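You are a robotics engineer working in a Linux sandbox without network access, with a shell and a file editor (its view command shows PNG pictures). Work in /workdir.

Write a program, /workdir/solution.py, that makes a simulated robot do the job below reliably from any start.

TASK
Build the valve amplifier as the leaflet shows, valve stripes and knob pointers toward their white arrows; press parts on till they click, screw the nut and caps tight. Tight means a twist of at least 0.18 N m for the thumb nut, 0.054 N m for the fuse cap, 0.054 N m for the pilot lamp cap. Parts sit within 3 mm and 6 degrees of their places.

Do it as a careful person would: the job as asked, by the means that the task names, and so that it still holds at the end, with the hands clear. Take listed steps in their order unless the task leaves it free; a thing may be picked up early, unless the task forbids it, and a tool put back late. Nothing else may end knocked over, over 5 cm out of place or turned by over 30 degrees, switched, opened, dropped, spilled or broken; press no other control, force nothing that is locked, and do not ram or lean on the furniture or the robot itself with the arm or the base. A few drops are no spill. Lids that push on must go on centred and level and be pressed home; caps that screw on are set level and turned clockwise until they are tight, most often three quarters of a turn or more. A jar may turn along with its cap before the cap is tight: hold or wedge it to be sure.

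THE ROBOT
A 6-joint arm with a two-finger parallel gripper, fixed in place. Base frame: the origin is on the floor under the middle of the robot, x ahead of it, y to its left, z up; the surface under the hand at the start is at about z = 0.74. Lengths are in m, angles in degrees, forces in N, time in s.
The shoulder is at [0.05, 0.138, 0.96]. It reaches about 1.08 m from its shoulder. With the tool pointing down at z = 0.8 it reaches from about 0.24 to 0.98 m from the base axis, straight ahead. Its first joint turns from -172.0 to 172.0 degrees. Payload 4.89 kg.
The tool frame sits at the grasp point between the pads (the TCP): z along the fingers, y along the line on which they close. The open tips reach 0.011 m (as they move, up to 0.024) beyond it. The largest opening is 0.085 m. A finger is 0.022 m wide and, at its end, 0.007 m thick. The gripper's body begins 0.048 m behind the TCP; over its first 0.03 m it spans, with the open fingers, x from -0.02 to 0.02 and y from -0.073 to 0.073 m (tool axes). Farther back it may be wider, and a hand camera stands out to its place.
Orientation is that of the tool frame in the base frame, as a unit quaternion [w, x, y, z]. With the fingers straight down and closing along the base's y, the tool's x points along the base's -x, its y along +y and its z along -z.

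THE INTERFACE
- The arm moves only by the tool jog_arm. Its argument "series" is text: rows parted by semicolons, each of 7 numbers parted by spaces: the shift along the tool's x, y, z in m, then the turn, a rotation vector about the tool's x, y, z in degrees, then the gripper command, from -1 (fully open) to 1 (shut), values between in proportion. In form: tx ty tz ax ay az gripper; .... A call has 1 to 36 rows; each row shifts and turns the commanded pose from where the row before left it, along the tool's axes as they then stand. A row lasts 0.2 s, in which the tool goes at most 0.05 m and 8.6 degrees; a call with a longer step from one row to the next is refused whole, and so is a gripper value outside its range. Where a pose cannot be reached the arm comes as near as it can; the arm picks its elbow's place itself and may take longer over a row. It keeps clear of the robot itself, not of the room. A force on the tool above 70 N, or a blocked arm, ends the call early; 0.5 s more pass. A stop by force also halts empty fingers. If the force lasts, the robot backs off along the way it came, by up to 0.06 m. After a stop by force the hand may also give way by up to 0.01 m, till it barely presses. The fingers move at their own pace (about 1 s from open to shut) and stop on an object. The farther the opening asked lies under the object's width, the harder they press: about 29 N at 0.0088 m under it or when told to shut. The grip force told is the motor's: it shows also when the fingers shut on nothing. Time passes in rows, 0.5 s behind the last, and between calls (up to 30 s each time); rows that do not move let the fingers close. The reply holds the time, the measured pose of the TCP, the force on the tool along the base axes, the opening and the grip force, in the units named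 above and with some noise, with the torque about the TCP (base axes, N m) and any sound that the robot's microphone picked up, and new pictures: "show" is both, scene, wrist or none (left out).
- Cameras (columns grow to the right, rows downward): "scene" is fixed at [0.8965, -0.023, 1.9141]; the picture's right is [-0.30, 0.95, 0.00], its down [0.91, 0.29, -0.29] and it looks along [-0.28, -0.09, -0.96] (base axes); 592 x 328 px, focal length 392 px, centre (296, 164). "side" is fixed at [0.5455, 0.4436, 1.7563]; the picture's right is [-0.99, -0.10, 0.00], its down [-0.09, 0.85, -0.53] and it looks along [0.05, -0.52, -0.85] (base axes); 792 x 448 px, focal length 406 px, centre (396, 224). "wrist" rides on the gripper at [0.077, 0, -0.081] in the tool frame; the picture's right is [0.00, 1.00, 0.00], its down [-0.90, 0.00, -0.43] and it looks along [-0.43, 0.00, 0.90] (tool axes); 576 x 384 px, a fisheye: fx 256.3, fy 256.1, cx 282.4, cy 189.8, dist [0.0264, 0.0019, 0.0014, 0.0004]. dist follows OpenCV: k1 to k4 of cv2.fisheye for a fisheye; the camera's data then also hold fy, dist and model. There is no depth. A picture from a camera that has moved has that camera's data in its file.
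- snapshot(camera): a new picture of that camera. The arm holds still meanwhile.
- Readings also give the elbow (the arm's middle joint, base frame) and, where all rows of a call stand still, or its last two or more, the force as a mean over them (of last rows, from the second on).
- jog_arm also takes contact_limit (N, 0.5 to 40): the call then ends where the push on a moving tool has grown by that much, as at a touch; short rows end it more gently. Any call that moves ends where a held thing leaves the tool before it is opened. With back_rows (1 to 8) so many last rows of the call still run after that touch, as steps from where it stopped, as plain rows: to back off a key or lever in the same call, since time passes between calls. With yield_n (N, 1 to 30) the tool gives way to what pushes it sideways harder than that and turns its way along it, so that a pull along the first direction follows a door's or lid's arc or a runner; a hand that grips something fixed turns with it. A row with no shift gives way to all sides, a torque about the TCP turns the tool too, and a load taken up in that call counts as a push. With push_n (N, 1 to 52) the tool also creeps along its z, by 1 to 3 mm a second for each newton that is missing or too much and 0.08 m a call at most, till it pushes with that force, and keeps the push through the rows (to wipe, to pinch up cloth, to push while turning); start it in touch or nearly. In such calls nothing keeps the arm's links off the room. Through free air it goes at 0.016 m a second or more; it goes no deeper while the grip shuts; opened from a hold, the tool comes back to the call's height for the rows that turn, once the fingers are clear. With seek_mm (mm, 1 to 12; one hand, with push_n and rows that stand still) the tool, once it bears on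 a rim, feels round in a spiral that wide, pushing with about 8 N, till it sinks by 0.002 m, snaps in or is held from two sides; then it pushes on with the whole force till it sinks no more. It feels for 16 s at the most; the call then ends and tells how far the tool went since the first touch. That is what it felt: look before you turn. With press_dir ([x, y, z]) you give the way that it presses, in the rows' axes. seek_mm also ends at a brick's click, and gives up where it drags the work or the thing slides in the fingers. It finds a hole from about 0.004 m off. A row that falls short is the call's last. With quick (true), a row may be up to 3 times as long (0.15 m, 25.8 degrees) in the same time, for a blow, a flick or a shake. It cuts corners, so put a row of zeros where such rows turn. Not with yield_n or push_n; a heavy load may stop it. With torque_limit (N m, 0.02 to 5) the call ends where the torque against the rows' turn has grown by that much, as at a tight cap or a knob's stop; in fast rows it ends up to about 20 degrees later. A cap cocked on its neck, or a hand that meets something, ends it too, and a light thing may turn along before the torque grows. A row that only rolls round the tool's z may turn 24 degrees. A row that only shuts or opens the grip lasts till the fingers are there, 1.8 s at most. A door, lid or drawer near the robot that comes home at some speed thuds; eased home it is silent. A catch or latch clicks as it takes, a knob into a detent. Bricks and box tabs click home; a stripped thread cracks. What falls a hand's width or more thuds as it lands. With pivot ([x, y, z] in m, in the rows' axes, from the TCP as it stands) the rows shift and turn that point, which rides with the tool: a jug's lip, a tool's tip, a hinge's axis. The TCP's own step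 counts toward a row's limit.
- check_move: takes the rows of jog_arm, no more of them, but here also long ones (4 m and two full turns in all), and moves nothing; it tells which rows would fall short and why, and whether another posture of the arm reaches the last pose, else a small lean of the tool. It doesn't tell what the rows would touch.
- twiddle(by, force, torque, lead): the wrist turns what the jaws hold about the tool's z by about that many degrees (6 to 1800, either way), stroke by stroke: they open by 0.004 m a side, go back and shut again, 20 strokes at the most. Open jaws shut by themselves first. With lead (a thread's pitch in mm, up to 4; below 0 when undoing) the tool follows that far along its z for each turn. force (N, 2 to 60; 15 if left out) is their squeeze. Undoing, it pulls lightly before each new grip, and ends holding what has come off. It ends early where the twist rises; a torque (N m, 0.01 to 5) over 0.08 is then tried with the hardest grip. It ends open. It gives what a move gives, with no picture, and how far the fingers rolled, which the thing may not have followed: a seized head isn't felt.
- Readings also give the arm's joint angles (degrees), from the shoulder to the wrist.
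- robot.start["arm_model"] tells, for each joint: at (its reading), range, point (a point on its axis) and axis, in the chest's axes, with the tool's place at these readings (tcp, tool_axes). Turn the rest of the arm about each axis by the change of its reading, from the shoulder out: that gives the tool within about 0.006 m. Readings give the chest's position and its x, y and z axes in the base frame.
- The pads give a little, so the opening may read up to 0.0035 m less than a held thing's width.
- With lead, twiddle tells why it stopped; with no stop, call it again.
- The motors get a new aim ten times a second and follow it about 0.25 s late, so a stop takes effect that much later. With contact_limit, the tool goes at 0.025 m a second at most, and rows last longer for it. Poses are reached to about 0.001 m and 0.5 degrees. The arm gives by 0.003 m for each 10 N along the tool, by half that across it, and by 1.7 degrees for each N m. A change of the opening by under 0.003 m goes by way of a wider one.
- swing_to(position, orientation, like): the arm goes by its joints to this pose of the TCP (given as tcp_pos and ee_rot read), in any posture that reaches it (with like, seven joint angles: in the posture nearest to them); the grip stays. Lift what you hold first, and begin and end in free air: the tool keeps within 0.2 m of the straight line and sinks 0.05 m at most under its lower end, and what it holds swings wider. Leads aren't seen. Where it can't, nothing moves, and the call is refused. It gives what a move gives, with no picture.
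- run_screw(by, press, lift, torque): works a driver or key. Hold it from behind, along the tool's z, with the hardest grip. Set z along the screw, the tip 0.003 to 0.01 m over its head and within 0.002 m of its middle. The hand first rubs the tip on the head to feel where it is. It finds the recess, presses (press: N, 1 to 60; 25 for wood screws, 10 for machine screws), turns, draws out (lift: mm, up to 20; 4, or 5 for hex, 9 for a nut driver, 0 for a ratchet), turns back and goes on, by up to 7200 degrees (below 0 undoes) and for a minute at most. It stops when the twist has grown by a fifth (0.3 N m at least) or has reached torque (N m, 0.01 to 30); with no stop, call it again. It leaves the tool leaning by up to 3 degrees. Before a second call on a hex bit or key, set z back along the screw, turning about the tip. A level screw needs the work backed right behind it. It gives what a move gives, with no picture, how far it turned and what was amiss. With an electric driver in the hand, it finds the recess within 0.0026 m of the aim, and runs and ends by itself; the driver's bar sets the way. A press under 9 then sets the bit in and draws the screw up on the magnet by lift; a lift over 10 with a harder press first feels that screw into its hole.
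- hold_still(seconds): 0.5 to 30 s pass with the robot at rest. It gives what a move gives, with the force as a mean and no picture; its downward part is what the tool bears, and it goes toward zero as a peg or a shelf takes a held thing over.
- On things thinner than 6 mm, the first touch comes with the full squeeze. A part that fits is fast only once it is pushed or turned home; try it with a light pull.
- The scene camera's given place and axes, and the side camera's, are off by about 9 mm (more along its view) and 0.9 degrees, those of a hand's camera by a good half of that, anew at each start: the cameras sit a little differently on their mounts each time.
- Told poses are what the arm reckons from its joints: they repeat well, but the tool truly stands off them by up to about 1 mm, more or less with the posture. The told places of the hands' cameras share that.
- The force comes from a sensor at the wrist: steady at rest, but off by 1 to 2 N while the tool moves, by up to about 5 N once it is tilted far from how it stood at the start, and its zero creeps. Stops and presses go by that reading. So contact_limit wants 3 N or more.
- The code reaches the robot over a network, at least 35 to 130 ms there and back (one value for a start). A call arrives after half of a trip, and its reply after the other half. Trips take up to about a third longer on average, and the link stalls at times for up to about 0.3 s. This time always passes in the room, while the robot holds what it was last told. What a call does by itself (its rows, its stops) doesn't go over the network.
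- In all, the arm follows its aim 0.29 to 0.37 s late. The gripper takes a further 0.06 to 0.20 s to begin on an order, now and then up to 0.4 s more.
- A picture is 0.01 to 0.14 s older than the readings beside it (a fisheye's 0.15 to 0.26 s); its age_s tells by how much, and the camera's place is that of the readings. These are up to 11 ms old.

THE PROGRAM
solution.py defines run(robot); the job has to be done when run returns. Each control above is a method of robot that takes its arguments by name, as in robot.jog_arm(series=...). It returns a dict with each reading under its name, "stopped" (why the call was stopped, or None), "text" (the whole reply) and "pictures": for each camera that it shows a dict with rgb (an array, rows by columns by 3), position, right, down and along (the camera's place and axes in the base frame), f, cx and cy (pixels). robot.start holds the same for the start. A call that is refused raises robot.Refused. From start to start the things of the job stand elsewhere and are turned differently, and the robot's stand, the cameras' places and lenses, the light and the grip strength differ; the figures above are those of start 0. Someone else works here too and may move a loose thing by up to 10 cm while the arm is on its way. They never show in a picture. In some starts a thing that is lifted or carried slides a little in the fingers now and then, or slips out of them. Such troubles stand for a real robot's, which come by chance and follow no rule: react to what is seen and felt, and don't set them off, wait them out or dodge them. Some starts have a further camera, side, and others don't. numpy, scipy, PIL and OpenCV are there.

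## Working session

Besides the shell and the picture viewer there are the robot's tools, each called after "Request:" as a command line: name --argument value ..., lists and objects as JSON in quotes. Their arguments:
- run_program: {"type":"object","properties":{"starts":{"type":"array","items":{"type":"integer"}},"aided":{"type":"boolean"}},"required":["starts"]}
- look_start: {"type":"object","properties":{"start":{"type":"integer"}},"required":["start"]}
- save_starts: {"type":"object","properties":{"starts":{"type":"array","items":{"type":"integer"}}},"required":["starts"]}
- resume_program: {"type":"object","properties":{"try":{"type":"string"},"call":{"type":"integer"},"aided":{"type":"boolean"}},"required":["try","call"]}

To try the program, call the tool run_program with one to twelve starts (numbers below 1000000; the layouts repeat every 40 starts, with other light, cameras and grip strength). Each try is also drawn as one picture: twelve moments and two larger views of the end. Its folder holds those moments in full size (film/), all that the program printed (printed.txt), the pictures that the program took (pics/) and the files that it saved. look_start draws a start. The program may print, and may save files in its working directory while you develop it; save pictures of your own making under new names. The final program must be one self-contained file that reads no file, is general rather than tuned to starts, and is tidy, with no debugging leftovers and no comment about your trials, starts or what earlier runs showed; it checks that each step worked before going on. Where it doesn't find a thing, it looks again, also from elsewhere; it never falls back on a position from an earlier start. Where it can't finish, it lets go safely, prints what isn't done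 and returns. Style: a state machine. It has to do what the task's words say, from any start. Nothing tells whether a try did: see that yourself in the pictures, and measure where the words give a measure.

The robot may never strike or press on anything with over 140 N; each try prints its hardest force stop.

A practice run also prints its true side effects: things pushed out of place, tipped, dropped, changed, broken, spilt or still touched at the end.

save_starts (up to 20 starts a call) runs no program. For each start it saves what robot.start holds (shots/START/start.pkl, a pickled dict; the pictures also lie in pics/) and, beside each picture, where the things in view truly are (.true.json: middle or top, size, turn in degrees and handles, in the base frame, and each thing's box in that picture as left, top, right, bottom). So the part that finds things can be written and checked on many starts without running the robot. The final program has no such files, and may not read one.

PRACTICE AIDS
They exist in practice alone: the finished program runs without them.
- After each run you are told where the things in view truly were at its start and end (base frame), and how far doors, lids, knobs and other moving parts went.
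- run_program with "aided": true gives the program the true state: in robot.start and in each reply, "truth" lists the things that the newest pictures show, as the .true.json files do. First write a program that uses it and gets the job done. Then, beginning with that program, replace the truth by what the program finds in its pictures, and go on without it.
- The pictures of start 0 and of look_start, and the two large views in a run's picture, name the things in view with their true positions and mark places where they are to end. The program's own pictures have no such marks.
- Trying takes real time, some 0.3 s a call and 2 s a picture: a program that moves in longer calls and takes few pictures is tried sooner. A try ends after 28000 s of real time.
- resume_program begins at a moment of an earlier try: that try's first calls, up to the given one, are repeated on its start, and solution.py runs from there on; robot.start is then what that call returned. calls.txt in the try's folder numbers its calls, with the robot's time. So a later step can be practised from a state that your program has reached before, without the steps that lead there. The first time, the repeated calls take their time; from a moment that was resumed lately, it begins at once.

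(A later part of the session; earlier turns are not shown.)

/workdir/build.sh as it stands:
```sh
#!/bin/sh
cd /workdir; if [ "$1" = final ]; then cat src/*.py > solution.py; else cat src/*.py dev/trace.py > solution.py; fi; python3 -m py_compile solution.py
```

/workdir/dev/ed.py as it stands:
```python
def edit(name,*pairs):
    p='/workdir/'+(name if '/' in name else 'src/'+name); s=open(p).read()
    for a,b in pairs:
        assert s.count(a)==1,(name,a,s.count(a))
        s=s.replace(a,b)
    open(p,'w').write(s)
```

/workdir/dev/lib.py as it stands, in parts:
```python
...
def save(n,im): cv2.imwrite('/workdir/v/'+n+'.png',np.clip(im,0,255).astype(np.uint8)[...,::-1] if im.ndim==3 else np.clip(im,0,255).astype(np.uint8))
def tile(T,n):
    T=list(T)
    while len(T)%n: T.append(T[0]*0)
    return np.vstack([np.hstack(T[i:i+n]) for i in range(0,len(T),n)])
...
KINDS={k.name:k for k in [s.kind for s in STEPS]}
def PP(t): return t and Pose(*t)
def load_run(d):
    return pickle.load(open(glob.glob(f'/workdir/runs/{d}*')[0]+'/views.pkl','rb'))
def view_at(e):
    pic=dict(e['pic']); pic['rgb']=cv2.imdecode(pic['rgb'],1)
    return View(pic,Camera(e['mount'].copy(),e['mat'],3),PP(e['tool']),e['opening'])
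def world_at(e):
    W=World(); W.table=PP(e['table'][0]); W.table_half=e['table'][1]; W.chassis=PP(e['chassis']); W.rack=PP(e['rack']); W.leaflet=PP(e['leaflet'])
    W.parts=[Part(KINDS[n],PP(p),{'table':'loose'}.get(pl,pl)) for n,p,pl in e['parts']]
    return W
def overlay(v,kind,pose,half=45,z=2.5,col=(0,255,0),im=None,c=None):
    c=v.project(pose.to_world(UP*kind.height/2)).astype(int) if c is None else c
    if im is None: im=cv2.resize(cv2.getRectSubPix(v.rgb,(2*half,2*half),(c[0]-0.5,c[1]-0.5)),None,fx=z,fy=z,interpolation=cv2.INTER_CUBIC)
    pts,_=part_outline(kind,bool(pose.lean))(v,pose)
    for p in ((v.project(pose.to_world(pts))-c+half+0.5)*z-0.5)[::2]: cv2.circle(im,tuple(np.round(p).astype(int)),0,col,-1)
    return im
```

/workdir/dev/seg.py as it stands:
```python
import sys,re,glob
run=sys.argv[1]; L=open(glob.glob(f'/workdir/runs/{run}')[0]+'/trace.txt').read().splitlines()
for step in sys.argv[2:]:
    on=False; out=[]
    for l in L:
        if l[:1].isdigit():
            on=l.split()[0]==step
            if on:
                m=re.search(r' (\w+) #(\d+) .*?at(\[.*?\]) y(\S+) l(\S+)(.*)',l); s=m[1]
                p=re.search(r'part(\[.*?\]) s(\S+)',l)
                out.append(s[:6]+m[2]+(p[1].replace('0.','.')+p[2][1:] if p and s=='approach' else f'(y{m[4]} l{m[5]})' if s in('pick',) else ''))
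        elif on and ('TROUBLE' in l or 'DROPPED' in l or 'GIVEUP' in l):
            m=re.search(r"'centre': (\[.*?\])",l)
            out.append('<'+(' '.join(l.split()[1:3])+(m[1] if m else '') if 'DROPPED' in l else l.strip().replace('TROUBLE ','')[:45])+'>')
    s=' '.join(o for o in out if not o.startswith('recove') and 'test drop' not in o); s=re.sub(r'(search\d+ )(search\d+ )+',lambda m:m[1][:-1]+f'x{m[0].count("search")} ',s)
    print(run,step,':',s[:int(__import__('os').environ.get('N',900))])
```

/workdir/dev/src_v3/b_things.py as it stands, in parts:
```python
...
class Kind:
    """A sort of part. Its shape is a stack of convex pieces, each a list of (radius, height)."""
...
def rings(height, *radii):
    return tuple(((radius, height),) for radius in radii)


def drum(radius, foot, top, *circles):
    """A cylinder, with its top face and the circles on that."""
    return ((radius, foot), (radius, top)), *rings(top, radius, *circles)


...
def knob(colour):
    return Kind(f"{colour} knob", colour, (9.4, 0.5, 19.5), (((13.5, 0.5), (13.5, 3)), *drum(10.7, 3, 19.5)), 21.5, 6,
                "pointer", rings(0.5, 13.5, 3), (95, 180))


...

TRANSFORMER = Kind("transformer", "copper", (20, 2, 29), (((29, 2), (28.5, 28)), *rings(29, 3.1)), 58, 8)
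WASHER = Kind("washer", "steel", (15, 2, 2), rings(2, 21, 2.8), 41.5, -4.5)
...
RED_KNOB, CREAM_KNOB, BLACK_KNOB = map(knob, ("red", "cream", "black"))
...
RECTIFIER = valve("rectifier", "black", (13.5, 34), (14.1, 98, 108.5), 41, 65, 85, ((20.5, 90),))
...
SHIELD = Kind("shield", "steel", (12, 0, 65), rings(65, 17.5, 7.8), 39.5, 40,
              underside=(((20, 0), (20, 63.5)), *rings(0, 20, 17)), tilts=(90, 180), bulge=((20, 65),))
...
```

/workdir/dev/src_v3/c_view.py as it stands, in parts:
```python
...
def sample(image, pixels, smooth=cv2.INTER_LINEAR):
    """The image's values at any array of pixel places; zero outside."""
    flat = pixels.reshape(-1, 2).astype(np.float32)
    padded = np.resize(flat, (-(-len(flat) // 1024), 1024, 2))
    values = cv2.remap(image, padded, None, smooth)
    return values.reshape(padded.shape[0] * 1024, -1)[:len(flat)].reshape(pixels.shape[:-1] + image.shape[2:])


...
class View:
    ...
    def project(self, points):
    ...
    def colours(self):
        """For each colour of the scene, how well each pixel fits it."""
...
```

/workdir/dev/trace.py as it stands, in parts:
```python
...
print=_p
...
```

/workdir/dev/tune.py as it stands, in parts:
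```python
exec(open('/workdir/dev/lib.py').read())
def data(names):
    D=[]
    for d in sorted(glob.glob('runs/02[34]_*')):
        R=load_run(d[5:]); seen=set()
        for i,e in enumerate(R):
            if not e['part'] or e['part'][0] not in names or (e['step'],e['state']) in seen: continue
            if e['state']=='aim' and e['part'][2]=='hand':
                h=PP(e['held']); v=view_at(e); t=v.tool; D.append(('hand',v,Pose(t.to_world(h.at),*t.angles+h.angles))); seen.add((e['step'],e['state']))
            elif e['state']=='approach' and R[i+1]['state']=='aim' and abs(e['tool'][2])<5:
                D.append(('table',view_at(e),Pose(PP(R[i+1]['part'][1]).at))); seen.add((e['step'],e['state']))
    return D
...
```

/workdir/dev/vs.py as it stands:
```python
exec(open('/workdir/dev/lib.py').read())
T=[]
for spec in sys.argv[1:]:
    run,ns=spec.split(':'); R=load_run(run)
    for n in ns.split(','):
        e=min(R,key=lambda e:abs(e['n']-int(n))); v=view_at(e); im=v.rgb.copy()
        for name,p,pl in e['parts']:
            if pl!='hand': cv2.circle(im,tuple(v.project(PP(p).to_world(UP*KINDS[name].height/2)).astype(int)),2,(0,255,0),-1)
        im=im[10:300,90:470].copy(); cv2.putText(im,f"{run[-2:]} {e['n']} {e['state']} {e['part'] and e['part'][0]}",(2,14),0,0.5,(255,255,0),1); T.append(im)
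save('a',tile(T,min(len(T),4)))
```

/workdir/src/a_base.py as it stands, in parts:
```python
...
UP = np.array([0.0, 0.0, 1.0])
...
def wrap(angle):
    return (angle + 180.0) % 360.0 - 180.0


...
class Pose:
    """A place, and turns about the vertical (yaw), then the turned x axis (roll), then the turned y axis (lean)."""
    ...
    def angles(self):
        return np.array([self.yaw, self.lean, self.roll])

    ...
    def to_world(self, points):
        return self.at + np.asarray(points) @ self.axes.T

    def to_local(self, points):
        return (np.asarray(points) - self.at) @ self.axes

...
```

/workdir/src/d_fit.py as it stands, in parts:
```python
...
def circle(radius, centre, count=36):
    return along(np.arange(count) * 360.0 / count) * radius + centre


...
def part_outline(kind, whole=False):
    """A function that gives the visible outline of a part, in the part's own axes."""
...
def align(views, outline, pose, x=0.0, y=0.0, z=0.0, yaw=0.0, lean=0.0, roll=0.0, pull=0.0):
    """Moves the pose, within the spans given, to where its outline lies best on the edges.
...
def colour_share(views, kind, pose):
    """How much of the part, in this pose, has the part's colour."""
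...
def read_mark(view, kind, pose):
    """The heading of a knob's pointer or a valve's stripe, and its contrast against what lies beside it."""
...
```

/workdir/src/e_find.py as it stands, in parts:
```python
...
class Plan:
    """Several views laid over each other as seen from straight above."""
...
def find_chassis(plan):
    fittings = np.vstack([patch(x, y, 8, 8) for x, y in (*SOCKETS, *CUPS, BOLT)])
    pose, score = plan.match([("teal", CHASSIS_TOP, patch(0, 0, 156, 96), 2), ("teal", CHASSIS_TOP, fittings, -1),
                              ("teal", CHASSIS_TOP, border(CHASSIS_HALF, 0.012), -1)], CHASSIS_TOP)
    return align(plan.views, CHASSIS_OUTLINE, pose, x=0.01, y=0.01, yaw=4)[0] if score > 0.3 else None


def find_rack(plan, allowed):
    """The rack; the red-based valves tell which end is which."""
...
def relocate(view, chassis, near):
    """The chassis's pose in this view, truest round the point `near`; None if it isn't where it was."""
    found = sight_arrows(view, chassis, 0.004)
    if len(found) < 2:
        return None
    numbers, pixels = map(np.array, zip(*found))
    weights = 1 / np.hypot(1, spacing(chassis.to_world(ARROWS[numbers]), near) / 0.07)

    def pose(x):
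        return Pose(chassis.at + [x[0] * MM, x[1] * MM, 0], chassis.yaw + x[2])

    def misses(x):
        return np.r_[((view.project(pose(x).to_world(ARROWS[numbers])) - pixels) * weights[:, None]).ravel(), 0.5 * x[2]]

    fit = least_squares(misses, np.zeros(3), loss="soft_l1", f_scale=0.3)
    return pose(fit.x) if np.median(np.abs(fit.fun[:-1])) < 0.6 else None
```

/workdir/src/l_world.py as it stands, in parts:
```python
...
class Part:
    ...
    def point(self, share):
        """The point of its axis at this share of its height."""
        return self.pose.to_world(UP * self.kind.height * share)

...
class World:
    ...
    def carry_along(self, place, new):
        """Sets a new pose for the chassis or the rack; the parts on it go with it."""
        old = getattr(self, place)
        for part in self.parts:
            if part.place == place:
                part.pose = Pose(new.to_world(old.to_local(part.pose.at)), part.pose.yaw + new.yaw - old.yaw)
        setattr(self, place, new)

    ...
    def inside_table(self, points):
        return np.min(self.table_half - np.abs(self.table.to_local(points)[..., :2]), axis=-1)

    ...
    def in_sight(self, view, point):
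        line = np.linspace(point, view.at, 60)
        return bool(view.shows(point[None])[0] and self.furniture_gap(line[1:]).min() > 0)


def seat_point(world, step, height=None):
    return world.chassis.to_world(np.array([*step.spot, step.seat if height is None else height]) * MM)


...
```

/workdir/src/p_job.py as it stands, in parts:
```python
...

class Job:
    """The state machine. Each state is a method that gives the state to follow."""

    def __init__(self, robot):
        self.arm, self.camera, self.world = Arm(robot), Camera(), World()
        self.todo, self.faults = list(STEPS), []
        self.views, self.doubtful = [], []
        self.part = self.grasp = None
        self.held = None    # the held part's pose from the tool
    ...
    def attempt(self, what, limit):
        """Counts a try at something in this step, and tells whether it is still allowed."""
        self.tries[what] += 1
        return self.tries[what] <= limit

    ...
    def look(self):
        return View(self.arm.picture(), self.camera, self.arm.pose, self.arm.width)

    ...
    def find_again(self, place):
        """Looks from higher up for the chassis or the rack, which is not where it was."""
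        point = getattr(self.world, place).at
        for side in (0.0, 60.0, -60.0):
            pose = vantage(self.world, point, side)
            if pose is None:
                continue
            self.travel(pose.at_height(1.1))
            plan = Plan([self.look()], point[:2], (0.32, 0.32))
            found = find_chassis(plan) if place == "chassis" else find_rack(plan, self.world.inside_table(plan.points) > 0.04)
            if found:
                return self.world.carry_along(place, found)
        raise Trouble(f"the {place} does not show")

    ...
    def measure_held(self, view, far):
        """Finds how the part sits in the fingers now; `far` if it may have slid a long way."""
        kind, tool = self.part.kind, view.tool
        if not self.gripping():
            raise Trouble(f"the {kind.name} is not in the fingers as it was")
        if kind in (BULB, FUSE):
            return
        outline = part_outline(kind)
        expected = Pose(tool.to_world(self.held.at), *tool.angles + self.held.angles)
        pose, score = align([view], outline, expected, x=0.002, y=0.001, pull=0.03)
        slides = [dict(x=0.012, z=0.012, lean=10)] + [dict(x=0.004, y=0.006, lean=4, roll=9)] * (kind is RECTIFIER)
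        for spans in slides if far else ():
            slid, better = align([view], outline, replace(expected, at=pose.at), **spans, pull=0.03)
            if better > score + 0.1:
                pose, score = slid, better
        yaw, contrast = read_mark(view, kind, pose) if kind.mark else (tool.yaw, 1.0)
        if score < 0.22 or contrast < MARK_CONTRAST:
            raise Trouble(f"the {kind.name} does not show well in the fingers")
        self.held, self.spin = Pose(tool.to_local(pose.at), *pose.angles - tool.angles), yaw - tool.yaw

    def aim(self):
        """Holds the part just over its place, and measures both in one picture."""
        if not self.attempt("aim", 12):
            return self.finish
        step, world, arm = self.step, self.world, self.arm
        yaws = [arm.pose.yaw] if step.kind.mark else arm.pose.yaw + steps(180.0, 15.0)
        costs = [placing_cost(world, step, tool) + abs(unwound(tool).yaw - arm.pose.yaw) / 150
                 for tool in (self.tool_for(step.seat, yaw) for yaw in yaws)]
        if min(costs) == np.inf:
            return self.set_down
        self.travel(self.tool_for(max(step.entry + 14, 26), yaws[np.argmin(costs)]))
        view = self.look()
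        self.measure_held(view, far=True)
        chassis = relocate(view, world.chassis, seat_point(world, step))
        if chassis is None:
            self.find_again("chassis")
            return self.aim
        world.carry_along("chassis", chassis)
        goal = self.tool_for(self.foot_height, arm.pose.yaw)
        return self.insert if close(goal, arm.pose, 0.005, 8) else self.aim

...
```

```bash
cd /workdir; cat > /tmp/e1.py <<'EOF'
exec(open('/workdir/dev/ed.py').read())
edit('b_things.py',
("(((29, 2), (28.5, 28)), *rings(29, 3.1)), 58, 8)","(((28.7, 4), (28.2, 28)), *rings(29.7, 3.3)), 58, 8)"),
('''    return Kind(f"{colour} knob", colour, (9.4, 0.5, 19.5), (((13.5, 0.5), (13.5, 3)), *drum(10.7, 3, 19.5)), 21.5, 6,
                "pointer", rings(0.5, 13.5, 3), (95, 180))''',
'''    skirt, body = ((13.5, 0.5), (13.5, 3)), ((11, 3.7), (11, 19), (9.7, 20))
    return Kind(f"{colour} knob", colour, (9.4, 0.5, 19.5), (skirt, body, *rings(20, 9.7)), 21.5, 6,
                "pointer", rings(0.5, 13.5, 3), (95, 180))'''))
edit('e_find.py',("    if len(found) < 2:\n","    if not found:\n"))
edit('p_job.py',
('''        slides = [dict(x=0.012, z=0.012, lean=10)] + [dict(x=0.004, y=0.006, lean=4, roll=9)] * (kind is RECTIFIER)
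        for spans in slides if far else ():
            slid, better = align([view], outline, replace(expected, at=pose.at), **spans, pull=0.03)
            if better > score + 0.1:
                pose, score = slid, better
''','''        for margin, spans in SLIDES[:3 if kind is RECTIFIER else 2] if far else ():
            slid, better = align([view], outline, expected, **spans, pull=0.03)
            if better > score + margin:
                pose, score = slid, better
'''),
('''class Job:''','''# How a part may have moved in the fingers, each with the gain in fit that it takes to believe it:
# it sinks, it swings between the pads, or, if it has a round belly, it rolls.
SLIDES = ((0.1, dict(x=0.002, y=0.001, z=0.016)), (0.16, dict(x=0.012, z=0.012, lean=10)),
          (0.14, dict(x=0.004, y=0.008, lean=4, roll=9)))


class Job:'''),
('''        chassis = relocate(view, world.chassis, seat_point(world, step))
        if chassis is None:
            self.find_again("chassis")
            return self.aim
        world.carry_along("chassis", chassis)
''','''        if chassis := relocate(view, world.chassis, seat_point(world, step)):
            world.carry_along("chassis", chassis)
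        elif self.attempt("find the chassis", 1 + self.tries["withdraw"]):
            self.find_again("chassis")
            return self.aim
'''),
('''            plan = Plan([self.look()], point[:2], (0.32, 0.32))
            found = find_chassis(plan) if place == "chassis" else find_rack(plan, self.world.inside_table(plan.points) > 0.04)
            if found:
''','''            view = self.look()
            plan = Plan([view], point[:2], (0.32, 0.32))
            if place == "rack":
                found = find_rack(plan, self.world.inside_table(plan.points) > 0.04)
            elif found := find_chassis(plan):
                found = relocate(view, found, found.at) or found
            if found:
'''))
EOF
python3 /tmp/e1.py; cat > /tmp/c.py <<'EOF'
exec(open('/workdir/dev/lib.py').read())
import re
for d in sorted(glob.glob('runs/02[34]_*')):
    R=load_run(d[5:]); seen=set()
    for e in R:
        if e['state']!='aim' or e['step'] in seen or e['part'][2]!='hand' or e['step'] in(3,4): continue
        seen.add(e['step']); v=view_at(e); k=KINDS[e['part'][0]]; h=PP(e['held']); t=v.tool; p0=Pose(t.to_world(h.at),*t.angles+h.angles)
        o=part_outline(k); p,s=align([v],o,p0,x=0.002,y=0.001,pull=0.03); s0=s; w=None
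        for i,(m,sp) in enumerate(SLIDES[:3 if k is RECTIFIER else 2]):
            q,b=align([v],o,p0,**sp,pull=0.03)
            if b>s+m: p,s,w=q,b,i
        dd=p0.to_local(p.at)*1e3
        if w is not None or s<0.36 or abs(dd[0])>1.9: print(d[5:].replace('_start',':'),k.name,w,f'{s0:.2f} {s:.2f}',dd.round(1),(p.angles-p0.angles)[1:].round(1))
EOF
python3 /tmp/c.py
```

```text
023:0 capacitor None 0.62 0.62 [ 2.3  0.6 -0. ] [0. 0.]
023:0 rectifier valve 2 0.24 0.57 [0.9 5.5 0.1] [0.5 3.9]
023:11 cream knob None 0.33 0.33 [ 0.2 -0.3 -0. ] [0. 0.]
023:16 lamp cap None 0.56 0.56 [2.  0.5 0. ] [0. 0.]
023:9 cream knob None 0.36 0.36 [-0.1  0.3  0. ] [0. 0.]
024:11 washer 0 0.40 0.72 [-2.1 -0.2  5.1] [0. 0.]
024:11 cream knob None 0.36 0.36 [-0.2 -0.1 -0. ] [0. 0.]
024:14 lamp cap None 0.49 0.49 [ 2.1  0.  -0. ] [0. 0.]
024:19 lamp cap None 0.67 0.67 [2.3 0.2 0. ] [0. 0.]
024:19 capacitor 0 0.32 0.69 [  0.4   0.6 -11.9] [0. 0.]
024:20 washer 0 0.42 0.73 [-1.8 -0.6  3.9] [0. 0.]
024:22 washer 0 0.57 0.82 [-1.5 -0.6  3.6] [0. 0.]
024:22 capacitor 0 0.62 0.76 [ 0.2  0.4 -2.6] [0. 0.]
024:23 capacitor 0 0.51 0.67 [ 1.1  0.1 -2.6] [0. 0.]
024:23 rectifier valve 2 0.27 0.49 [2.  5.3 0.2] [-0.2  4.7]
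```

```bash
cd /workdir; ./build.sh
```

```text
(no output)
```

Request:
run_program --starts '[24,25,26,27,28,29,30,31]' --aided true

```text
start 24: the program ran to its end; ended at 1236 s after 442 calls; force stops 0; side effects: none; picture: runs/025_start24/film.png
truly, at the start (base frame, m): amplifier chassis middle [0.589, -0.2, 0.793], turned -9.0 degrees; ring transformer middle [0.779, -0.382, 0.755], turned 55.0 degrees; clamping washer middle [0.593, 0.109, 0.773], turned -94.0 degrees; fuse middle [0.588, 0.045, 0.768], turned -94.0 degrees; rectifier valve middle [0.598, 0.173, 0.802], turned -74.0 degrees; power valve middle [0.661, 0.104, 0.794], turned -109.0 degrees; power valve middle [0.666, 0.167, 0.794], turned -64.0 degrees; small valve middle [0.651, -0.024, 0.783], turned -119.0 degrees; small valve middle [0.583, -0.019, 0.783], turned -84.0 degrees; valve shield middle [0.909, -0.529, 0.772], turned 47.0 degrees; valve shield middle [0.785, -0.592, 0.772], turned 148.0 degrees; can capacitor middle [0.717, -0.574, 0.765], turned -14.0 degrees; can capacitor middle [0.575, -0.392, 0.765], turned 37.0 degrees; red knob middle [0.572, -0.514, 0.75], turned 39.0 degrees; cream knob middle [0.695, -0.69, 0.75], turned 77.0 degrees; cream knob middle [0.778, -0.506, 0.75], turned -59.0 degrees
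truly, at the end (base frame, m): amplifier chassis middle [0.588, -0.2, 0.793], turned -9.0 degrees; ring transformer middle [0.484, -0.124, 0.812], turned 25.0 degrees; clamping washer middle [0.484, -0.124, 0.828], turned -78.0 degrees; fuse middle [0.458, -0.193, 0.814], turned -121.0 degrees; rectifier valve middle [0.564, -0.129, 0.84], turned -8.0 degrees; power valve middle [0.638, -0.141, 0.832], turned -9.0 degrees; power valve middle [0.712, -0.153, 0.832], turned -9.0 degrees; small valve middle [0.71, -0.222, 0.821], turned -9.0 degrees; small valve middle [0.643, -0.211, 0.821], turned -9.0 degrees; valve shield middle [0.71, -0.222, 0.829], turned 31.0 degrees; valve shield middle [0.643, -0.211, 0.829], turned 103.0 degrees; can capacitor middle [0.58, -0.201, 0.821], turned -14.0 degrees; can capacitor middle [0.52, -0.193, 0.821], turned 37.0 degrees; red knob middle [0.523, -0.259, 0.81], turned -9.0 degrees; cream knob middle [0.642, -0.277, 0.81], turned -8.0 degrees; cream knob middle [0.582, -0.268, 0.81], turned -9.0 degrees
left 0 [] 5set_down; 9set_down; 18set_down; 19set_down

start 25: the program ran to its end; ended at 948 s after 246 calls; force stops 0; side effects: none; picture: runs/025_start25/film.png
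truly, at the start (base frame, m): amplifier chassis middle [0.665, -0.087, 0.793], turned -91.0 degrees; ring transformer middle [0.626, -0.469, 0.755], turned -56.0 degrees; clamping washer middle [0.7, 0.265, 0.773], turned -89.0 degrees; fuse middle [0.702, 0.201, 0.768], turned -89.0 degrees; rectifier valve middle [0.699, 0.329, 0.802], turned -69.0 degrees; power valve middle [0.768, 0.266, 0.794], turned -104.0 degrees; power valve middle [0.767, 0.33, 0.794], turned -59.0 degrees; small valve middle [0.771, 0.138, 0.783], turned -114.0 degrees; small valve middle [0.703, 0.137, 0.783], turned -79.0 degrees; valve shield middle [0.823, -0.444, 0.772], turned 135.0 degrees; valve shield middle [0.837, -0.559, 0.772], turned -157.0 degrees; can capacitor middle [0.743, -0.313, 0.765], turned 118.0 degrees; can capacitor middle [0.661, -0.571, 0.765], turned -41.0 degrees; red knob middle [0.348, -0.258, 0.75], turned 106.0 degrees; cream knob middle [0.594, -0.369, 0.75], turned -94.0 degrees; cream knob middle [0.589, -0.567, 0.75], turned 159.0 degrees
truly, at the end (base frame, m): amplifier chassis middle [0.664, -0.087, 0.793], turned -91.0 degrees; ring transformer middle [0.724, 0.027, 0.812], turned -26.0 degrees; clamping washer middle [0.725, 0.027, 0.828], turned -146.0 degrees; rectifier valve middle [0.699, 0.329, 0.802], turned -69.0 degrees; power valve middle [0.768, 0.266, 0.794], turned -104.0 degrees; power valve middle [0.767, 0.33, 0.794], turned -59.0 degrees; small valve middle [0.771, 0.138, 0.783], turned -114.0 degrees; small valve middle [0.703, 0.137, 0.783], turned -79.0 degrees; valve shield middle [0.823, -0.444, 0.772], turned 135.0 degrees; valve shield middle [0.837, -0.559, 0.772], turned -157.0 degrees; can capacitor middle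 [0.743, -0.313, 0.765], turned 118.0 degrees; can capacitor middle [0.661, -0.571, 0.765], turned -41.0 degrees; red knob middle [0.597, -0.031, 0.81], turned -92.0 degrees; cream knob middle [0.596, -0.091, 0.81], turned -91.0 degrees; cream knob middle [0.578, -0.612, 0.75], turned 167.0 degrees; black knob middle [0.439, -0.321, 0.75], turned -50.0 degrees
left 11 [] 9set_down; 9set_down:the part has slipped out of the fingers; 9search*24; 9make_room*10; 9make_room:there is no room to grip the cream knob*10

start 26: the program ran to its end; ended at 1312 s after 479 calls; force stops 0; side effects: none; picture: runs/025_start26/film.png
truly, at the start (base frame, m): amplifier chassis middle [0.732, -0.055, 0.793], turned -90.0 degrees; ring transformer middle [0.642, -0.464, 0.755], turned 157.0 degrees; clamping washer middle [0.598, 0.312, 0.773], turned -112.0 degrees; rectifier valve middle [0.622, 0.371, 0.802], turned -92.0 degrees; power valve middle [0.661, 0.286, 0.794], turned -127.0 degrees; power valve middle [0.685, 0.345, 0.794], turned -82.0 degrees; small valve middle [0.612, 0.167, 0.783], turned -137.0 degrees; small valve middle [0.55, 0.193, 0.783], turned -102.0 degrees; valve shield middle [0.66, -0.377, 0.772], turned 150.0 degrees; valve shield middle [0.725, -0.485, 0.772], turned 117.0 degrees; can capacitor middle [0.566, -0.113, 0.765], turned -149.0 degrees; can capacitor middle [0.809, -0.544, 0.765], turned 166.0 degrees; red knob middle [0.667, -0.293, 0.75], turned 5.0 degrees; cream knob middle [0.487, -0.478, 0.75], turned -85.0 degrees; cream knob middle [0.77, -0.297, 0.75], turned 147.0 degrees; black knob middle [0.565, -0.343, 0.75], turned 22.0 degrees
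truly, at the end (base frame, m): amplifier chassis middle [0.732, -0.055, 0.793], turned -90.0 degrees; ring transformer middle [0.791, 0.06, 0.812], turned 128.0 degrees; clamping washer middle [0.791, 0.06, 0.828], turned -140.0 degrees; rectifier valve middle [0.798, -0.02, 0.84], turned -92.0 degrees; power valve middle [0.797, -0.095, 0.832], turned -91.0 degrees; power valve middle [0.797, -0.17, 0.832], turned -90.0 degrees; small valve middle [0.729, -0.179, 0.821], turned -90.0 degrees; small valve middle [0.729, -0.111, 0.821], turned -90.0 degrees; valve shield middle [0.729, -0.111, 0.829], turned 149.0 degrees; valve shield middle [0.729, -0.179, 0.829], turned 146.0 degrees; can capacitor middle [0.728, 0.013, 0.821], turned -60.0 degrees; can capacitor middle [0.73, -0.047, 0.821], turned -158.0 degrees; red knob middle [0.664, 0.001, 0.81], turned -90.0 degrees; cream knob middle [0.664, -0.059, 0.81], turned -90.0 degrees; cream knob middle [0.663, -0.119, 0.81], turned -90.0 degrees; black knob middle [0.663, -0.179, 0.81], turned -95.0 degrees
left 0 [] 5set_down; 6set_down; 12set_down*4; 12aim:the part has slipped out of the fingers; 12search

start 27: the program ran to its end; ended at 1126 s after 387 calls; force stops 0; side effects: none; picture: runs/025_start27/film.png
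truly, at the start (base frame, m): amplifier chassis middle [0.712, -0.061, 0.793], turned -175.0 degrees; ring transformer middle [0.793, -0.241, 0.755], turned 16.0 degrees; clamping washer middle [0.586, 0.289, 0.773], turned -79.0 degrees; fuse middle [0.598, 0.226, 0.768], turned -79.0 degrees; rectifier valve middle [0.574, 0.352, 0.802], turned -59.0 degrees; power valve middle [0.653, 0.302, 0.794], turned -94.0 degrees; power valve middle [0.64, 0.365, 0.794], turned -49.0 degrees; small valve middle [0.678, 0.177, 0.783], turned -104.0 degrees; small valve middle [0.611, 0.164, 0.783], turned -69.0 degrees; valve shield middle [0.716, -0.53, 0.772], turned -62.0 degrees; valve shield middle [0.71, -0.242, 0.772], turned -23.0 degrees; can capacitor middle [0.834, -0.405, 0.765], turned 51.0 degrees; can capacitor middle [0.479, -0.238, 0.765], turned 88.0 degrees; red knob middle [0.873, -0.227, 0.75], turned 113.0 degrees; cream knob middle [0.534, -0.374, 0.75], turned 180.0 degrees; cream knob middle [0.867, -0.292, 0.75], turned 30.0 degrees
truly, at the end (base frame, m): amplifier chassis middle [0.711, -0.06, 0.793], turned -175.0 degrees; ring transformer middle [0.832, -0.107, 0.812], turned 16.0 degrees; clamping washer middle [0.831, -0.107, 0.828], turned -92.0 degrees; fuse middle [0.839, -0.034, 0.814], turned -95.0 degrees; rectifier valve middle [0.752, -0.122, 0.84], turned -175.0 degrees; power valve middle [0.677, -0.129, 0.832], turned -174.0 degrees; power valve middle [0.603, -0.136, 0.832], turned -175.0 degrees; small valve middle [0.587, -0.07, 0.821], turned -174.0 degrees; small valve middle [0.655, -0.063, 0.821], turned -175.0 degrees; valve shield middle [0.587, -0.07, 0.829], turned -62.0 degrees; valve shield middle [0.655,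 -0.063, 0.829], turned -23.0 degrees; can capacitor middle [0.719, -0.057, 0.821], turned 51.0 degrees; can capacitor middle [0.778, -0.05, 0.821], turned 88.0 degrees; red knob middle [0.76, 0.013, 0.81], turned -174.0 degrees; cream knob middle [0.7, 0.007, 0.81], turned -175.0 degrees; cream knob middle [0.64, 0.002, 0.81], turned -174.0 degrees
left 0 [] 6set_down

start 28: the program ran to its end; ended at 1281 s after 458 calls; force stops 0; side effects: none; picture: runs/025_start28/film.png
truly, at the start (base frame, m): amplifier chassis middle [0.788, -0.141, 0.793], turned -84.0 degrees; ring transformer middle [0.543, -0.473, 0.755], turned 119.0 degrees; clamping washer middle [0.739, 0.239, 0.773], turned -87.0 degrees; fuse middle [0.742, 0.175, 0.768], turned -87.0 degrees; rectifier valve middle [0.737, 0.303, 0.802], turned -67.0 degrees; power valve middle [0.807, 0.242, 0.794], turned -102.0 degrees; power valve middle [0.805, 0.306, 0.794], turned -57.0 degrees; small valve middle [0.813, 0.114, 0.783], turned -112.0 degrees; small valve middle [0.745, 0.111, 0.783], turned -77.0 degrees; valve shield middle [0.942, -0.543, 0.772], turned -125.0 degrees; valve shield middle [0.955, -0.472, 0.772], turned 21.0 degrees; can capacitor middle [0.591, -0.381, 0.765], turned 116.0 degrees; can capacitor middle [0.821, -0.501, 0.765], turned 162.0 degrees; red knob middle [0.617, -0.612, 0.75], turned 113.0 degrees; cream knob middle [0.582, -0.136, 0.75], turned 48.0 degrees; cream knob middle [0.7, -0.433, 0.75], turned 91.0 degrees
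truly, at the end (base frame, m): amplifier chassis middle [0.787, -0.141, 0.793], turned -84.0 degrees; ring transformer middle [0.834, -0.02, 0.812], turned 44.0 degrees; clamping washer middle [0.834, -0.021, 0.828], turned -61.0 degrees; rectifier valve middle [0.849, -0.099, 0.84], turned -83.0 degrees; power valve middle [0.857, -0.174, 0.832], turned -84.0 degrees; power valve middle [0.865, -0.249, 0.832], turned -83.0 degrees; small valve middle [0.798, -0.265, 0.821], turned -84.0 degrees; small valve middle [0.791, -0.197, 0.821], turned -84.0 degrees; valve shield middle [0.798, -0.265, 0.829], turned -126.0 degrees; valve shield middle [0.791, -0.197, 0.829], turned 19.0 degrees; can capacitor middle [0.776, -0.074, 0.821], turned 116.0 degrees; can capacitor middle [0.785, -0.133, 0.821], turned 162.0 degrees; red knob middle [0.714, -0.094, 0.81], turned -84.0 degrees; cream knob middle [0.727, -0.213, 0.81], turned -82.0 degrees; cream knob middle [0.72, -0.153, 0.81], turned -85.0 degrees; black knob middle [0.733, -0.273, 0.81], turned -82.0 degrees
left 0 [] 2set_down; 5set_down; 7set_down; 12set_down; 18set_down; 19set_down

start 29: the program ran to its end; ended at 1156 s after 417 calls; force stops 0; side effects: none; picture: runs/025_start29/film.png
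truly, at the start (base frame, m): amplifier chassis middle [0.716, -0.243, 0.793], turned -82.0 degrees; ring transformer middle [0.82, -0.492, 0.755], turned 104.0 degrees; clamping washer middle [0.59, 0.141, 0.773], turned -92.0 degrees; fuse middle [0.588, 0.077, 0.768], turned -92.0 degrees; rectifier valve middle [0.592, 0.205, 0.802], turned -72.0 degrees; power valve middle [0.658, 0.139, 0.794], turned -107.0 degrees; power valve middle [0.66, 0.203, 0.794], turned -62.0 degrees; small valve middle [0.654, 0.011, 0.783], turned -117.0 degrees; small valve middle [0.586, 0.013, 0.783], turned -82.0 degrees; valve shield middle [0.542, -0.566, 0.772], turned 54.0 degrees; valve shield middle [0.624, -0.551, 0.772], turned -70.0 degrees; can capacitor middle [0.924, -0.549, 0.765], turned 167.0 degrees; can capacitor middle [0.493, -0.427, 0.765], turned 179.0 degrees; red knob middle [0.71, -0.519, 0.75], turned -77.0 degrees; cream knob middle [0.745, -0.684, 0.75], turned 162.0 degrees; cream knob middle [0.643, -0.722, 0.75], turned -114.0 degrees
truly, at the end (base frame, m): amplifier chassis middle [0.715, -0.243, 0.793], turned -82.0 degrees; ring transformer middle [0.758, -0.121, 0.812], turned 14.0 degrees; clamping washer middle [0.758, -0.121, 0.828], turned -52.0 degrees; fuse middle [0.684, -0.116, 0.814], turned -91.0 degrees; rectifier valve middle [0.776, -0.199, 0.84], turned -83.0 degrees; power valve middle [0.786, -0.274, 0.832], turned -82.0 degrees; power valve middle [0.796, -0.348, 0.832], turned -82.0 degrees; small valve middle [0.73, -0.366, 0.821], turned -82.0 degrees; small valve middle [0.721, -0.299, 0.821], turned -82.0 degrees; valve shield middle [0.721, -0.299, 0.829], turned 84.0 degrees; valve shield middle [0.73, -0.366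, 0.829], turned -71.0 degrees; can capacitor middle [0.712, -0.235, 0.821], turned 167.0 degrees; can capacitor middle [0.702, -0.176, 0.821], turned -169.0 degrees; red knob middle [0.641, -0.198, 0.81], turned -82.0 degrees; cream knob middle [0.657, -0.316, 0.81], turned -82.0 degrees; cream knob middle [0.649, -0.257, 0.81], turned -81.0 degrees
left 0 [] 8set_down; 9set_down; 12set_down

start 30: the program ran to its end; ended at 1150 s after 408 calls; force stops 0; side effects: none; picture: runs/025_start30/film.png
truly, at the start (base frame, m): amplifier chassis middle [0.613, -0.135, 0.793], turned -90.0 degrees; ring transformer middle [0.647, -0.348, 0.755], turned -84.0 degrees; clamping washer middle [0.495, 0.189, 0.773], turned -59.0 degrees; fuse middle [0.528, 0.134, 0.768], turned -59.0 degrees; rectifier valve middle [0.463, 0.244, 0.802], turned -39.0 degrees; power valve middle [0.554, 0.223, 0.794], turned -74.0 degrees; power valve middle [0.522, 0.279, 0.794], turned -29.0 degrees; small valve middle [0.619, 0.113, 0.783], turned -84.0 degrees; small valve middle [0.56, 0.079, 0.783], turned -49.0 degrees; valve shield middle [0.492, -0.485, 0.772], turned 164.0 degrees; valve shield middle [0.808, -0.604, 0.772], turned 177.0 degrees; can capacitor middle [0.822, -0.478, 0.765], turned 163.0 degrees; can capacitor middle [0.739, -0.346, 0.765], turned -143.0 degrees; red knob middle [0.482, -0.38, 0.75], turned -167.0 degrees; cream knob middle [0.564, -0.399, 0.75], turned -126.0 degrees; cream knob middle [0.572, -0.454, 0.75], turned -114.0 degrees
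truly, at the end (base frame, m): amplifier chassis middle [0.612, -0.135, 0.793], turned -90.0 degrees; ring transformer middle [0.67, -0.019, 0.812], turned -159.0 degrees; clamping washer middle [0.67, -0.019, 0.828], turned -62.0 degrees; rectifier valve middle [0.678, -0.099, 0.84], turned -91.0 degrees; power valve middle [0.678, -0.249, 0.832], turned -90.0 degrees; power valve middle [0.678, -0.174, 0.832], turned -89.0 degrees; small valve middle [0.61, -0.259, 0.821], turned -88.0 degrees; small valve middle [0.61, -0.191, 0.821], turned -90.0 degrees; valve shield middle [0.61, -0.191, 0.829], turned 164.0 degrees; valve shield middle [0.61, -0.259, 0.829], turned 177.0 degrees; can capacitor middle [0.61, -0.127, 0.821], turned 148.0 degrees; can capacitor middle [0.608, -0.067, 0.821], turned -144.0 degrees; red knob middle [0.544, -0.08, 0.81], turned -90.0 degrees; cream knob middle [0.544, -0.14, 0.81], turned -89.0 degrees; cream knob middle [0.544, -0.2, 0.81], turned -90.0 degrees; black knob middle [0.544, -0.26, 0.81], turned -89.0 degrees
left 0 [] 5set_down; 19set_down

start 31: the program ran to its end; ended at 1298 s after 449 calls; force stops 0; side effects: none; picture: runs/025_start31/film.png
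truly, at the start (base frame, m): amplifier chassis middle [0.562, -0.189, 0.793], turned 173.0 degrees; ring transformer middle [0.6, -0.507, 0.755], turned 165.0 degrees; clamping washer middle [0.468, 0.158, 0.773], turned -117.0 degrees; fuse middle [0.439, 0.101, 0.768], turned -117.0 degrees; rectifier valve middle [0.496, 0.216, 0.802], turned -97.0 degrees; power valve middle [0.528, 0.128, 0.794], turned -132.0 degrees; power valve middle [0.557, 0.185, 0.794], turned -87.0 degrees; small valve middle [0.471, 0.014, 0.783], turned -142.0 degrees; small valve middle [0.41, 0.044, 0.783], turned -107.0 degrees; valve shield middle [0.766, -0.662, 0.772], turned -158.0 degrees; valve shield middle [0.628, -0.361, 0.772], turned -172.0 degrees; can capacitor middle [0.326, -0.434, 0.765], turned -150.0 degrees; can capacitor middle [0.784, -0.461, 0.765], turned 117.0 degrees; red knob middle [0.43, -0.349, 0.75], turned 147.0 degrees; cream knob middle [0.445, -0.486, 0.75], turned -94.0 degrees; cream knob middle [0.536, -0.358, 0.75], turned 37.0 degrees
truly, at the end (base frame, m): amplifier chassis middle [0.562, -0.188, 0.793], turned 173.0 degrees; ring transformer middle [0.67, -0.26, 0.812], turned 119.0 degrees; clamping washer middle [0.669, -0.26, 0.828], turned -99.0 degrees; fuse middle [0.693, -0.19, 0.814], turned -118.0 degrees; rectifier valve middle [0.588, -0.258, 0.84], turned 174.0 degrees; power valve middle [0.514, -0.249, 0.832], turned 173.0 degrees; power valve middle [0.44, -0.239, 0.832], turned 173.0 degrees; small valve middle [0.439, -0.171, 0.821], turned 174.0 degrees; small valve middle [0.507, -0.179, 0.821], turned 173.0 degrees; valve shield middle [0.766, -0.662, 0.772], turned -158.0 degrees; valve shield middle [0.507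, -0.179, 0.829], turned -157.0 degrees; can capacitor middle [0.63, -0.193, 0.821], turned -151.0 degrees; can capacitor middle [0.57, -0.187, 0.821], turned 117.0 degrees; red knob middle [0.625, -0.128, 0.81], turned 173.0 degrees; cream knob middle [0.506, -0.113, 0.81], turned 172.0 degrees; cream knob middle [0.565, -0.12, 0.81], turned 173.0 degrees
left 1 [] 18search*2; 19search*41; 19make_room; 19make_room:there is no room to grip the shield
```

```bash
cd /workdir; N=700 python3 dev/seg.py 025_start25 9; N=700 python3 dev/seg.py 025_start31 18 19; N=700 python3 dev/seg.py 025_start26 12; grep stock runs/025_start31/trace.txt | tail -1; sed -n '/^10 black knob approach/,/^11 /p' runs/025_start26/trace.txt | cut -c1-150 | head -40
```

```text
025_start25 9 : approa172[.589 -.565 .740].64 pick174(y-56 l-22) set_do180 <the part has slipped out of the fingers> search182 approa184[.579 -.611 .740].40 make_r184 <there is no room to grip the cream knob> search186x2 approa188[.579 -.612 .740].35 make_r188 <there is no room to grip the cream knob> search190 approa192[.579 -.612 .740].42 make_r192 <there is no room to grip the cream knob> search194 approa196[.579 -.611 .740].35 make_r196 <there is no room to grip the cream knob> search198 approa200[.579 -.611 .740].34 make_r200 <there is no room to grip the cream knob> search202x13 approa228[.579 -.612 .740].28 make_r228 <there is no room to grip the cream knob> search230x2 approa232[.580 -.612 .740].42 
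025_start31 18 : approa343[.629 -.361 .740].78 search345x2 approa349[.629 -.361 .740].94 pick351(y40 l0) aim357 insert359 press362 releas363 check365
025_start31 19 : search366 approa368[.767 -.662 .740].74 search370x9 approa386[.778 -.116 .740].59 search388x29 approa444[.794 -.049 .760].25 make_r444 <there is no room to grip the shield> search446x2 finish448
025_start26 12 : approa262[.807 -.542 .740].63 pick264(y-36 l-12) set_do270 approa276[.525 -.375 .740].80 pick278(y-36 l-0) aim284 <the part has slipped out of the fingers> search286 approa288[.525 -.363 .755].77 pick290(y45 l45) set_do296 approa303[.550 -.320 .740].71 approa305[.550 -.319 .790].67 pick307(y45 l-45) set_do313 approa320[.540 -.305 .755].77 pick322(y90 l-45) set_do326 approa333[.535 -.340 .740].74 pick335(y90 l0) aim341 insert343 press348 releas349 check351
   stock [-4.1 0.3 18.2 -0.7 6.7 -8.6] transformer:0.78 shield:0.78 fuse cap:0.71 lamp cap:0.67 capacitor:0.63 capacitor:0.63 cream knob:0.63 cream knob:0.62 lamp cap:0.56 black knob:0.53 thumb nut:0.52
10 black knob approach #228 t770 r617 at[0.665 -0.119 0.866] y-5 l0 w31.1 part[0.564 -0.343 0.740] s0.48
      mark 117.8 c0.58
      mark 117.8 c0.58
10 black knob pick #230 t775 r620 at[0.563 -0.343 0.842] y-5 l-0 w40.0 part[0.564 -0.343 0.740] s0.60
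      settle n3 e[-0.6 0.0 0.1] 0.0 0.1
      down 71.9 went[0.4 -0.2 -72.3]
10 black knob aim #236 t787 r625 at[0.563 -0.343 0.800] y-5 l0 w21.6 h-26.1 held[0.3 0.0 -29.9]
      measure_held d[0.8 -0.2 -0.0] yaw0.0 lean0.0,0.0 s0.69
      measure_held d[0.6 -0.1 0.2] yaw0.0 lean0.0,0.0 s0.68
      measure_held d[0.4 0.0 -0.1] yaw0.0 lean1.7,0.0 s0.70
      mark 119.5 c0.73
      relocate d[0.1 -0.2 0.0] yaw-0.06
10 black knob insert #238 t794 r630 at[0.663 -0.179 0.857] y-119 l-0 w21.6 h30.8 held[1.0 -0.2 -29.9]
      settle n1 e[0.0 -0.3 -0.3] 0.1 -0.0
      down 10.7 went[-0.2 0.4 -10.8]
      measure_held d[-0.2 -0.2 -0.0] yaw0.0 lean0.0,0.0 s0.61
      mark 121.1 c0.73
      #243 jog F[0.6 -0.3 -1.9] w21.6 h4.0 row 6: touch heard=snap
      down 10.0 went[0.3 0.3 -6.0]
10 black knob press #243 t801 r637 at[0.663 -0.178 0.830] y-121 l0 w21.6 h4.0 held[0.9 -0.3 -29.9]
10 black knob release #244 t804 r640 at[0.663 -0.178 0.830] y-121 l-0 w21.6 h4.0 held[0.9 -0.3 -29.9]
10 black knob check #246 t807 r642 at[0.663 -0.178 0.866] y-121 l0 w30.5
      relocate d[-0.2 0.2 0.0] yaw0.00
      check d[-0.0 0.2 0.0] yaw0.0 lean0.0,0.0 s0.55
      mark 117.7 c0.86
11 capacitor approach #247 t808 r643 at[0.663 -0.178 0.866] y-121 l0 w30.5 part[0.562 -0.121 0.740] s0.55
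```

```bash
cd /workdir; python3 dev/vs.py 025_start25:174,184 025_start31:347,370; cp v/a.png v/b.png; cat > /tmp/c.py <<'EOF'
exec(open('/workdir/dev/lib.py').read())
R=load_run('025_start26'); T=[]
for e in R:
    if e['step']==10 and e['state'] in('aim','insert','check'):
        v=view_at(e); k=BLACK_KNOB; t=v.tool
        p0=Pose(t.to_world(PP(e['held']).at),t.yaw) if e['held'] else Pose(PP(e['part'][1]).at,t.yaw)
        p,s=align([v],part_outline(k),p0,x=0.002,y=0.001,pull=0.03); a,c=read_mark(v,k,p)
        tr=[x for x in e['truth'] if x['name']=='black knob']
        print(e['state'],'read',round(wrap(a),1),'truth',tr and {q:tr[0][q] for q in tr[0] if q in('yaw','turn','tilt','centre')},'tool',t.angles.round(1))
        T.append(overlay(v,k,p,half=40,z=4.75))
save('a',np.vstack([cv2.imread('v/b.png')[...,::-1],tile(T,4)]))
R=load_run('025_start31')
for n in (347,370):
    e=min(R,key=lambda e:abs(e['n']-n)); v=view_at(e); p0=PP(e['part'][1]); W=world_at(e)
    p,s=align([v],part_outline(SHIELD),Pose(p0.at),x=0.008,y=0.008); print(n,e['state'],e['tool'],p0.at,s,colour_share([v],SHIELD,p),W.in_sight(v,p0.to_world(UP*.045)), sample(v.colours["mat"], v.project(circle(0.005, p0.to_world(UP*.0325)))).mean())
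EOF
python3 /tmp/c.py
```

```text
aim read 1.2 truth {'centre': [0.663, -0.18, 0.837], 'yaw': -92.0, 'tilt': 0} tool [-118.5   -0.     0.3]
insert read 1.5 truth {'centre': [0.663, -0.179, 0.816], 'yaw': -93.0, 'tilt': 0} tool [-1.197e+02  1.000e-01 -2.000e-01]
check read -3.5 truth {'centre': [0.663, -0.179, 0.81], 'yaw': -94.0, 'tilt': 0} tool [-1.212e+02  1.000e-01 -2.000e-01]
347 search (array([ 0.6615, -0.5706,  0.9888]), -41.175619843790166, np.float64(-10.8260434736959), np.float64(-0.10175491578817139)) [ 0.6294439  -0.36099985  0.74      ] 0.0 0.0 False 0.0
370 approach (array([ 0.7625, -0.6572,  0.842 ]), -45.835701324796915, np.float64(-21.958119868717308), np.float64(-0.10892849303432219)) [ 0.76717882 -0.66216105  0.74      ] 0.7208100471387953 0.016917044296860695 True 0.80653673
```

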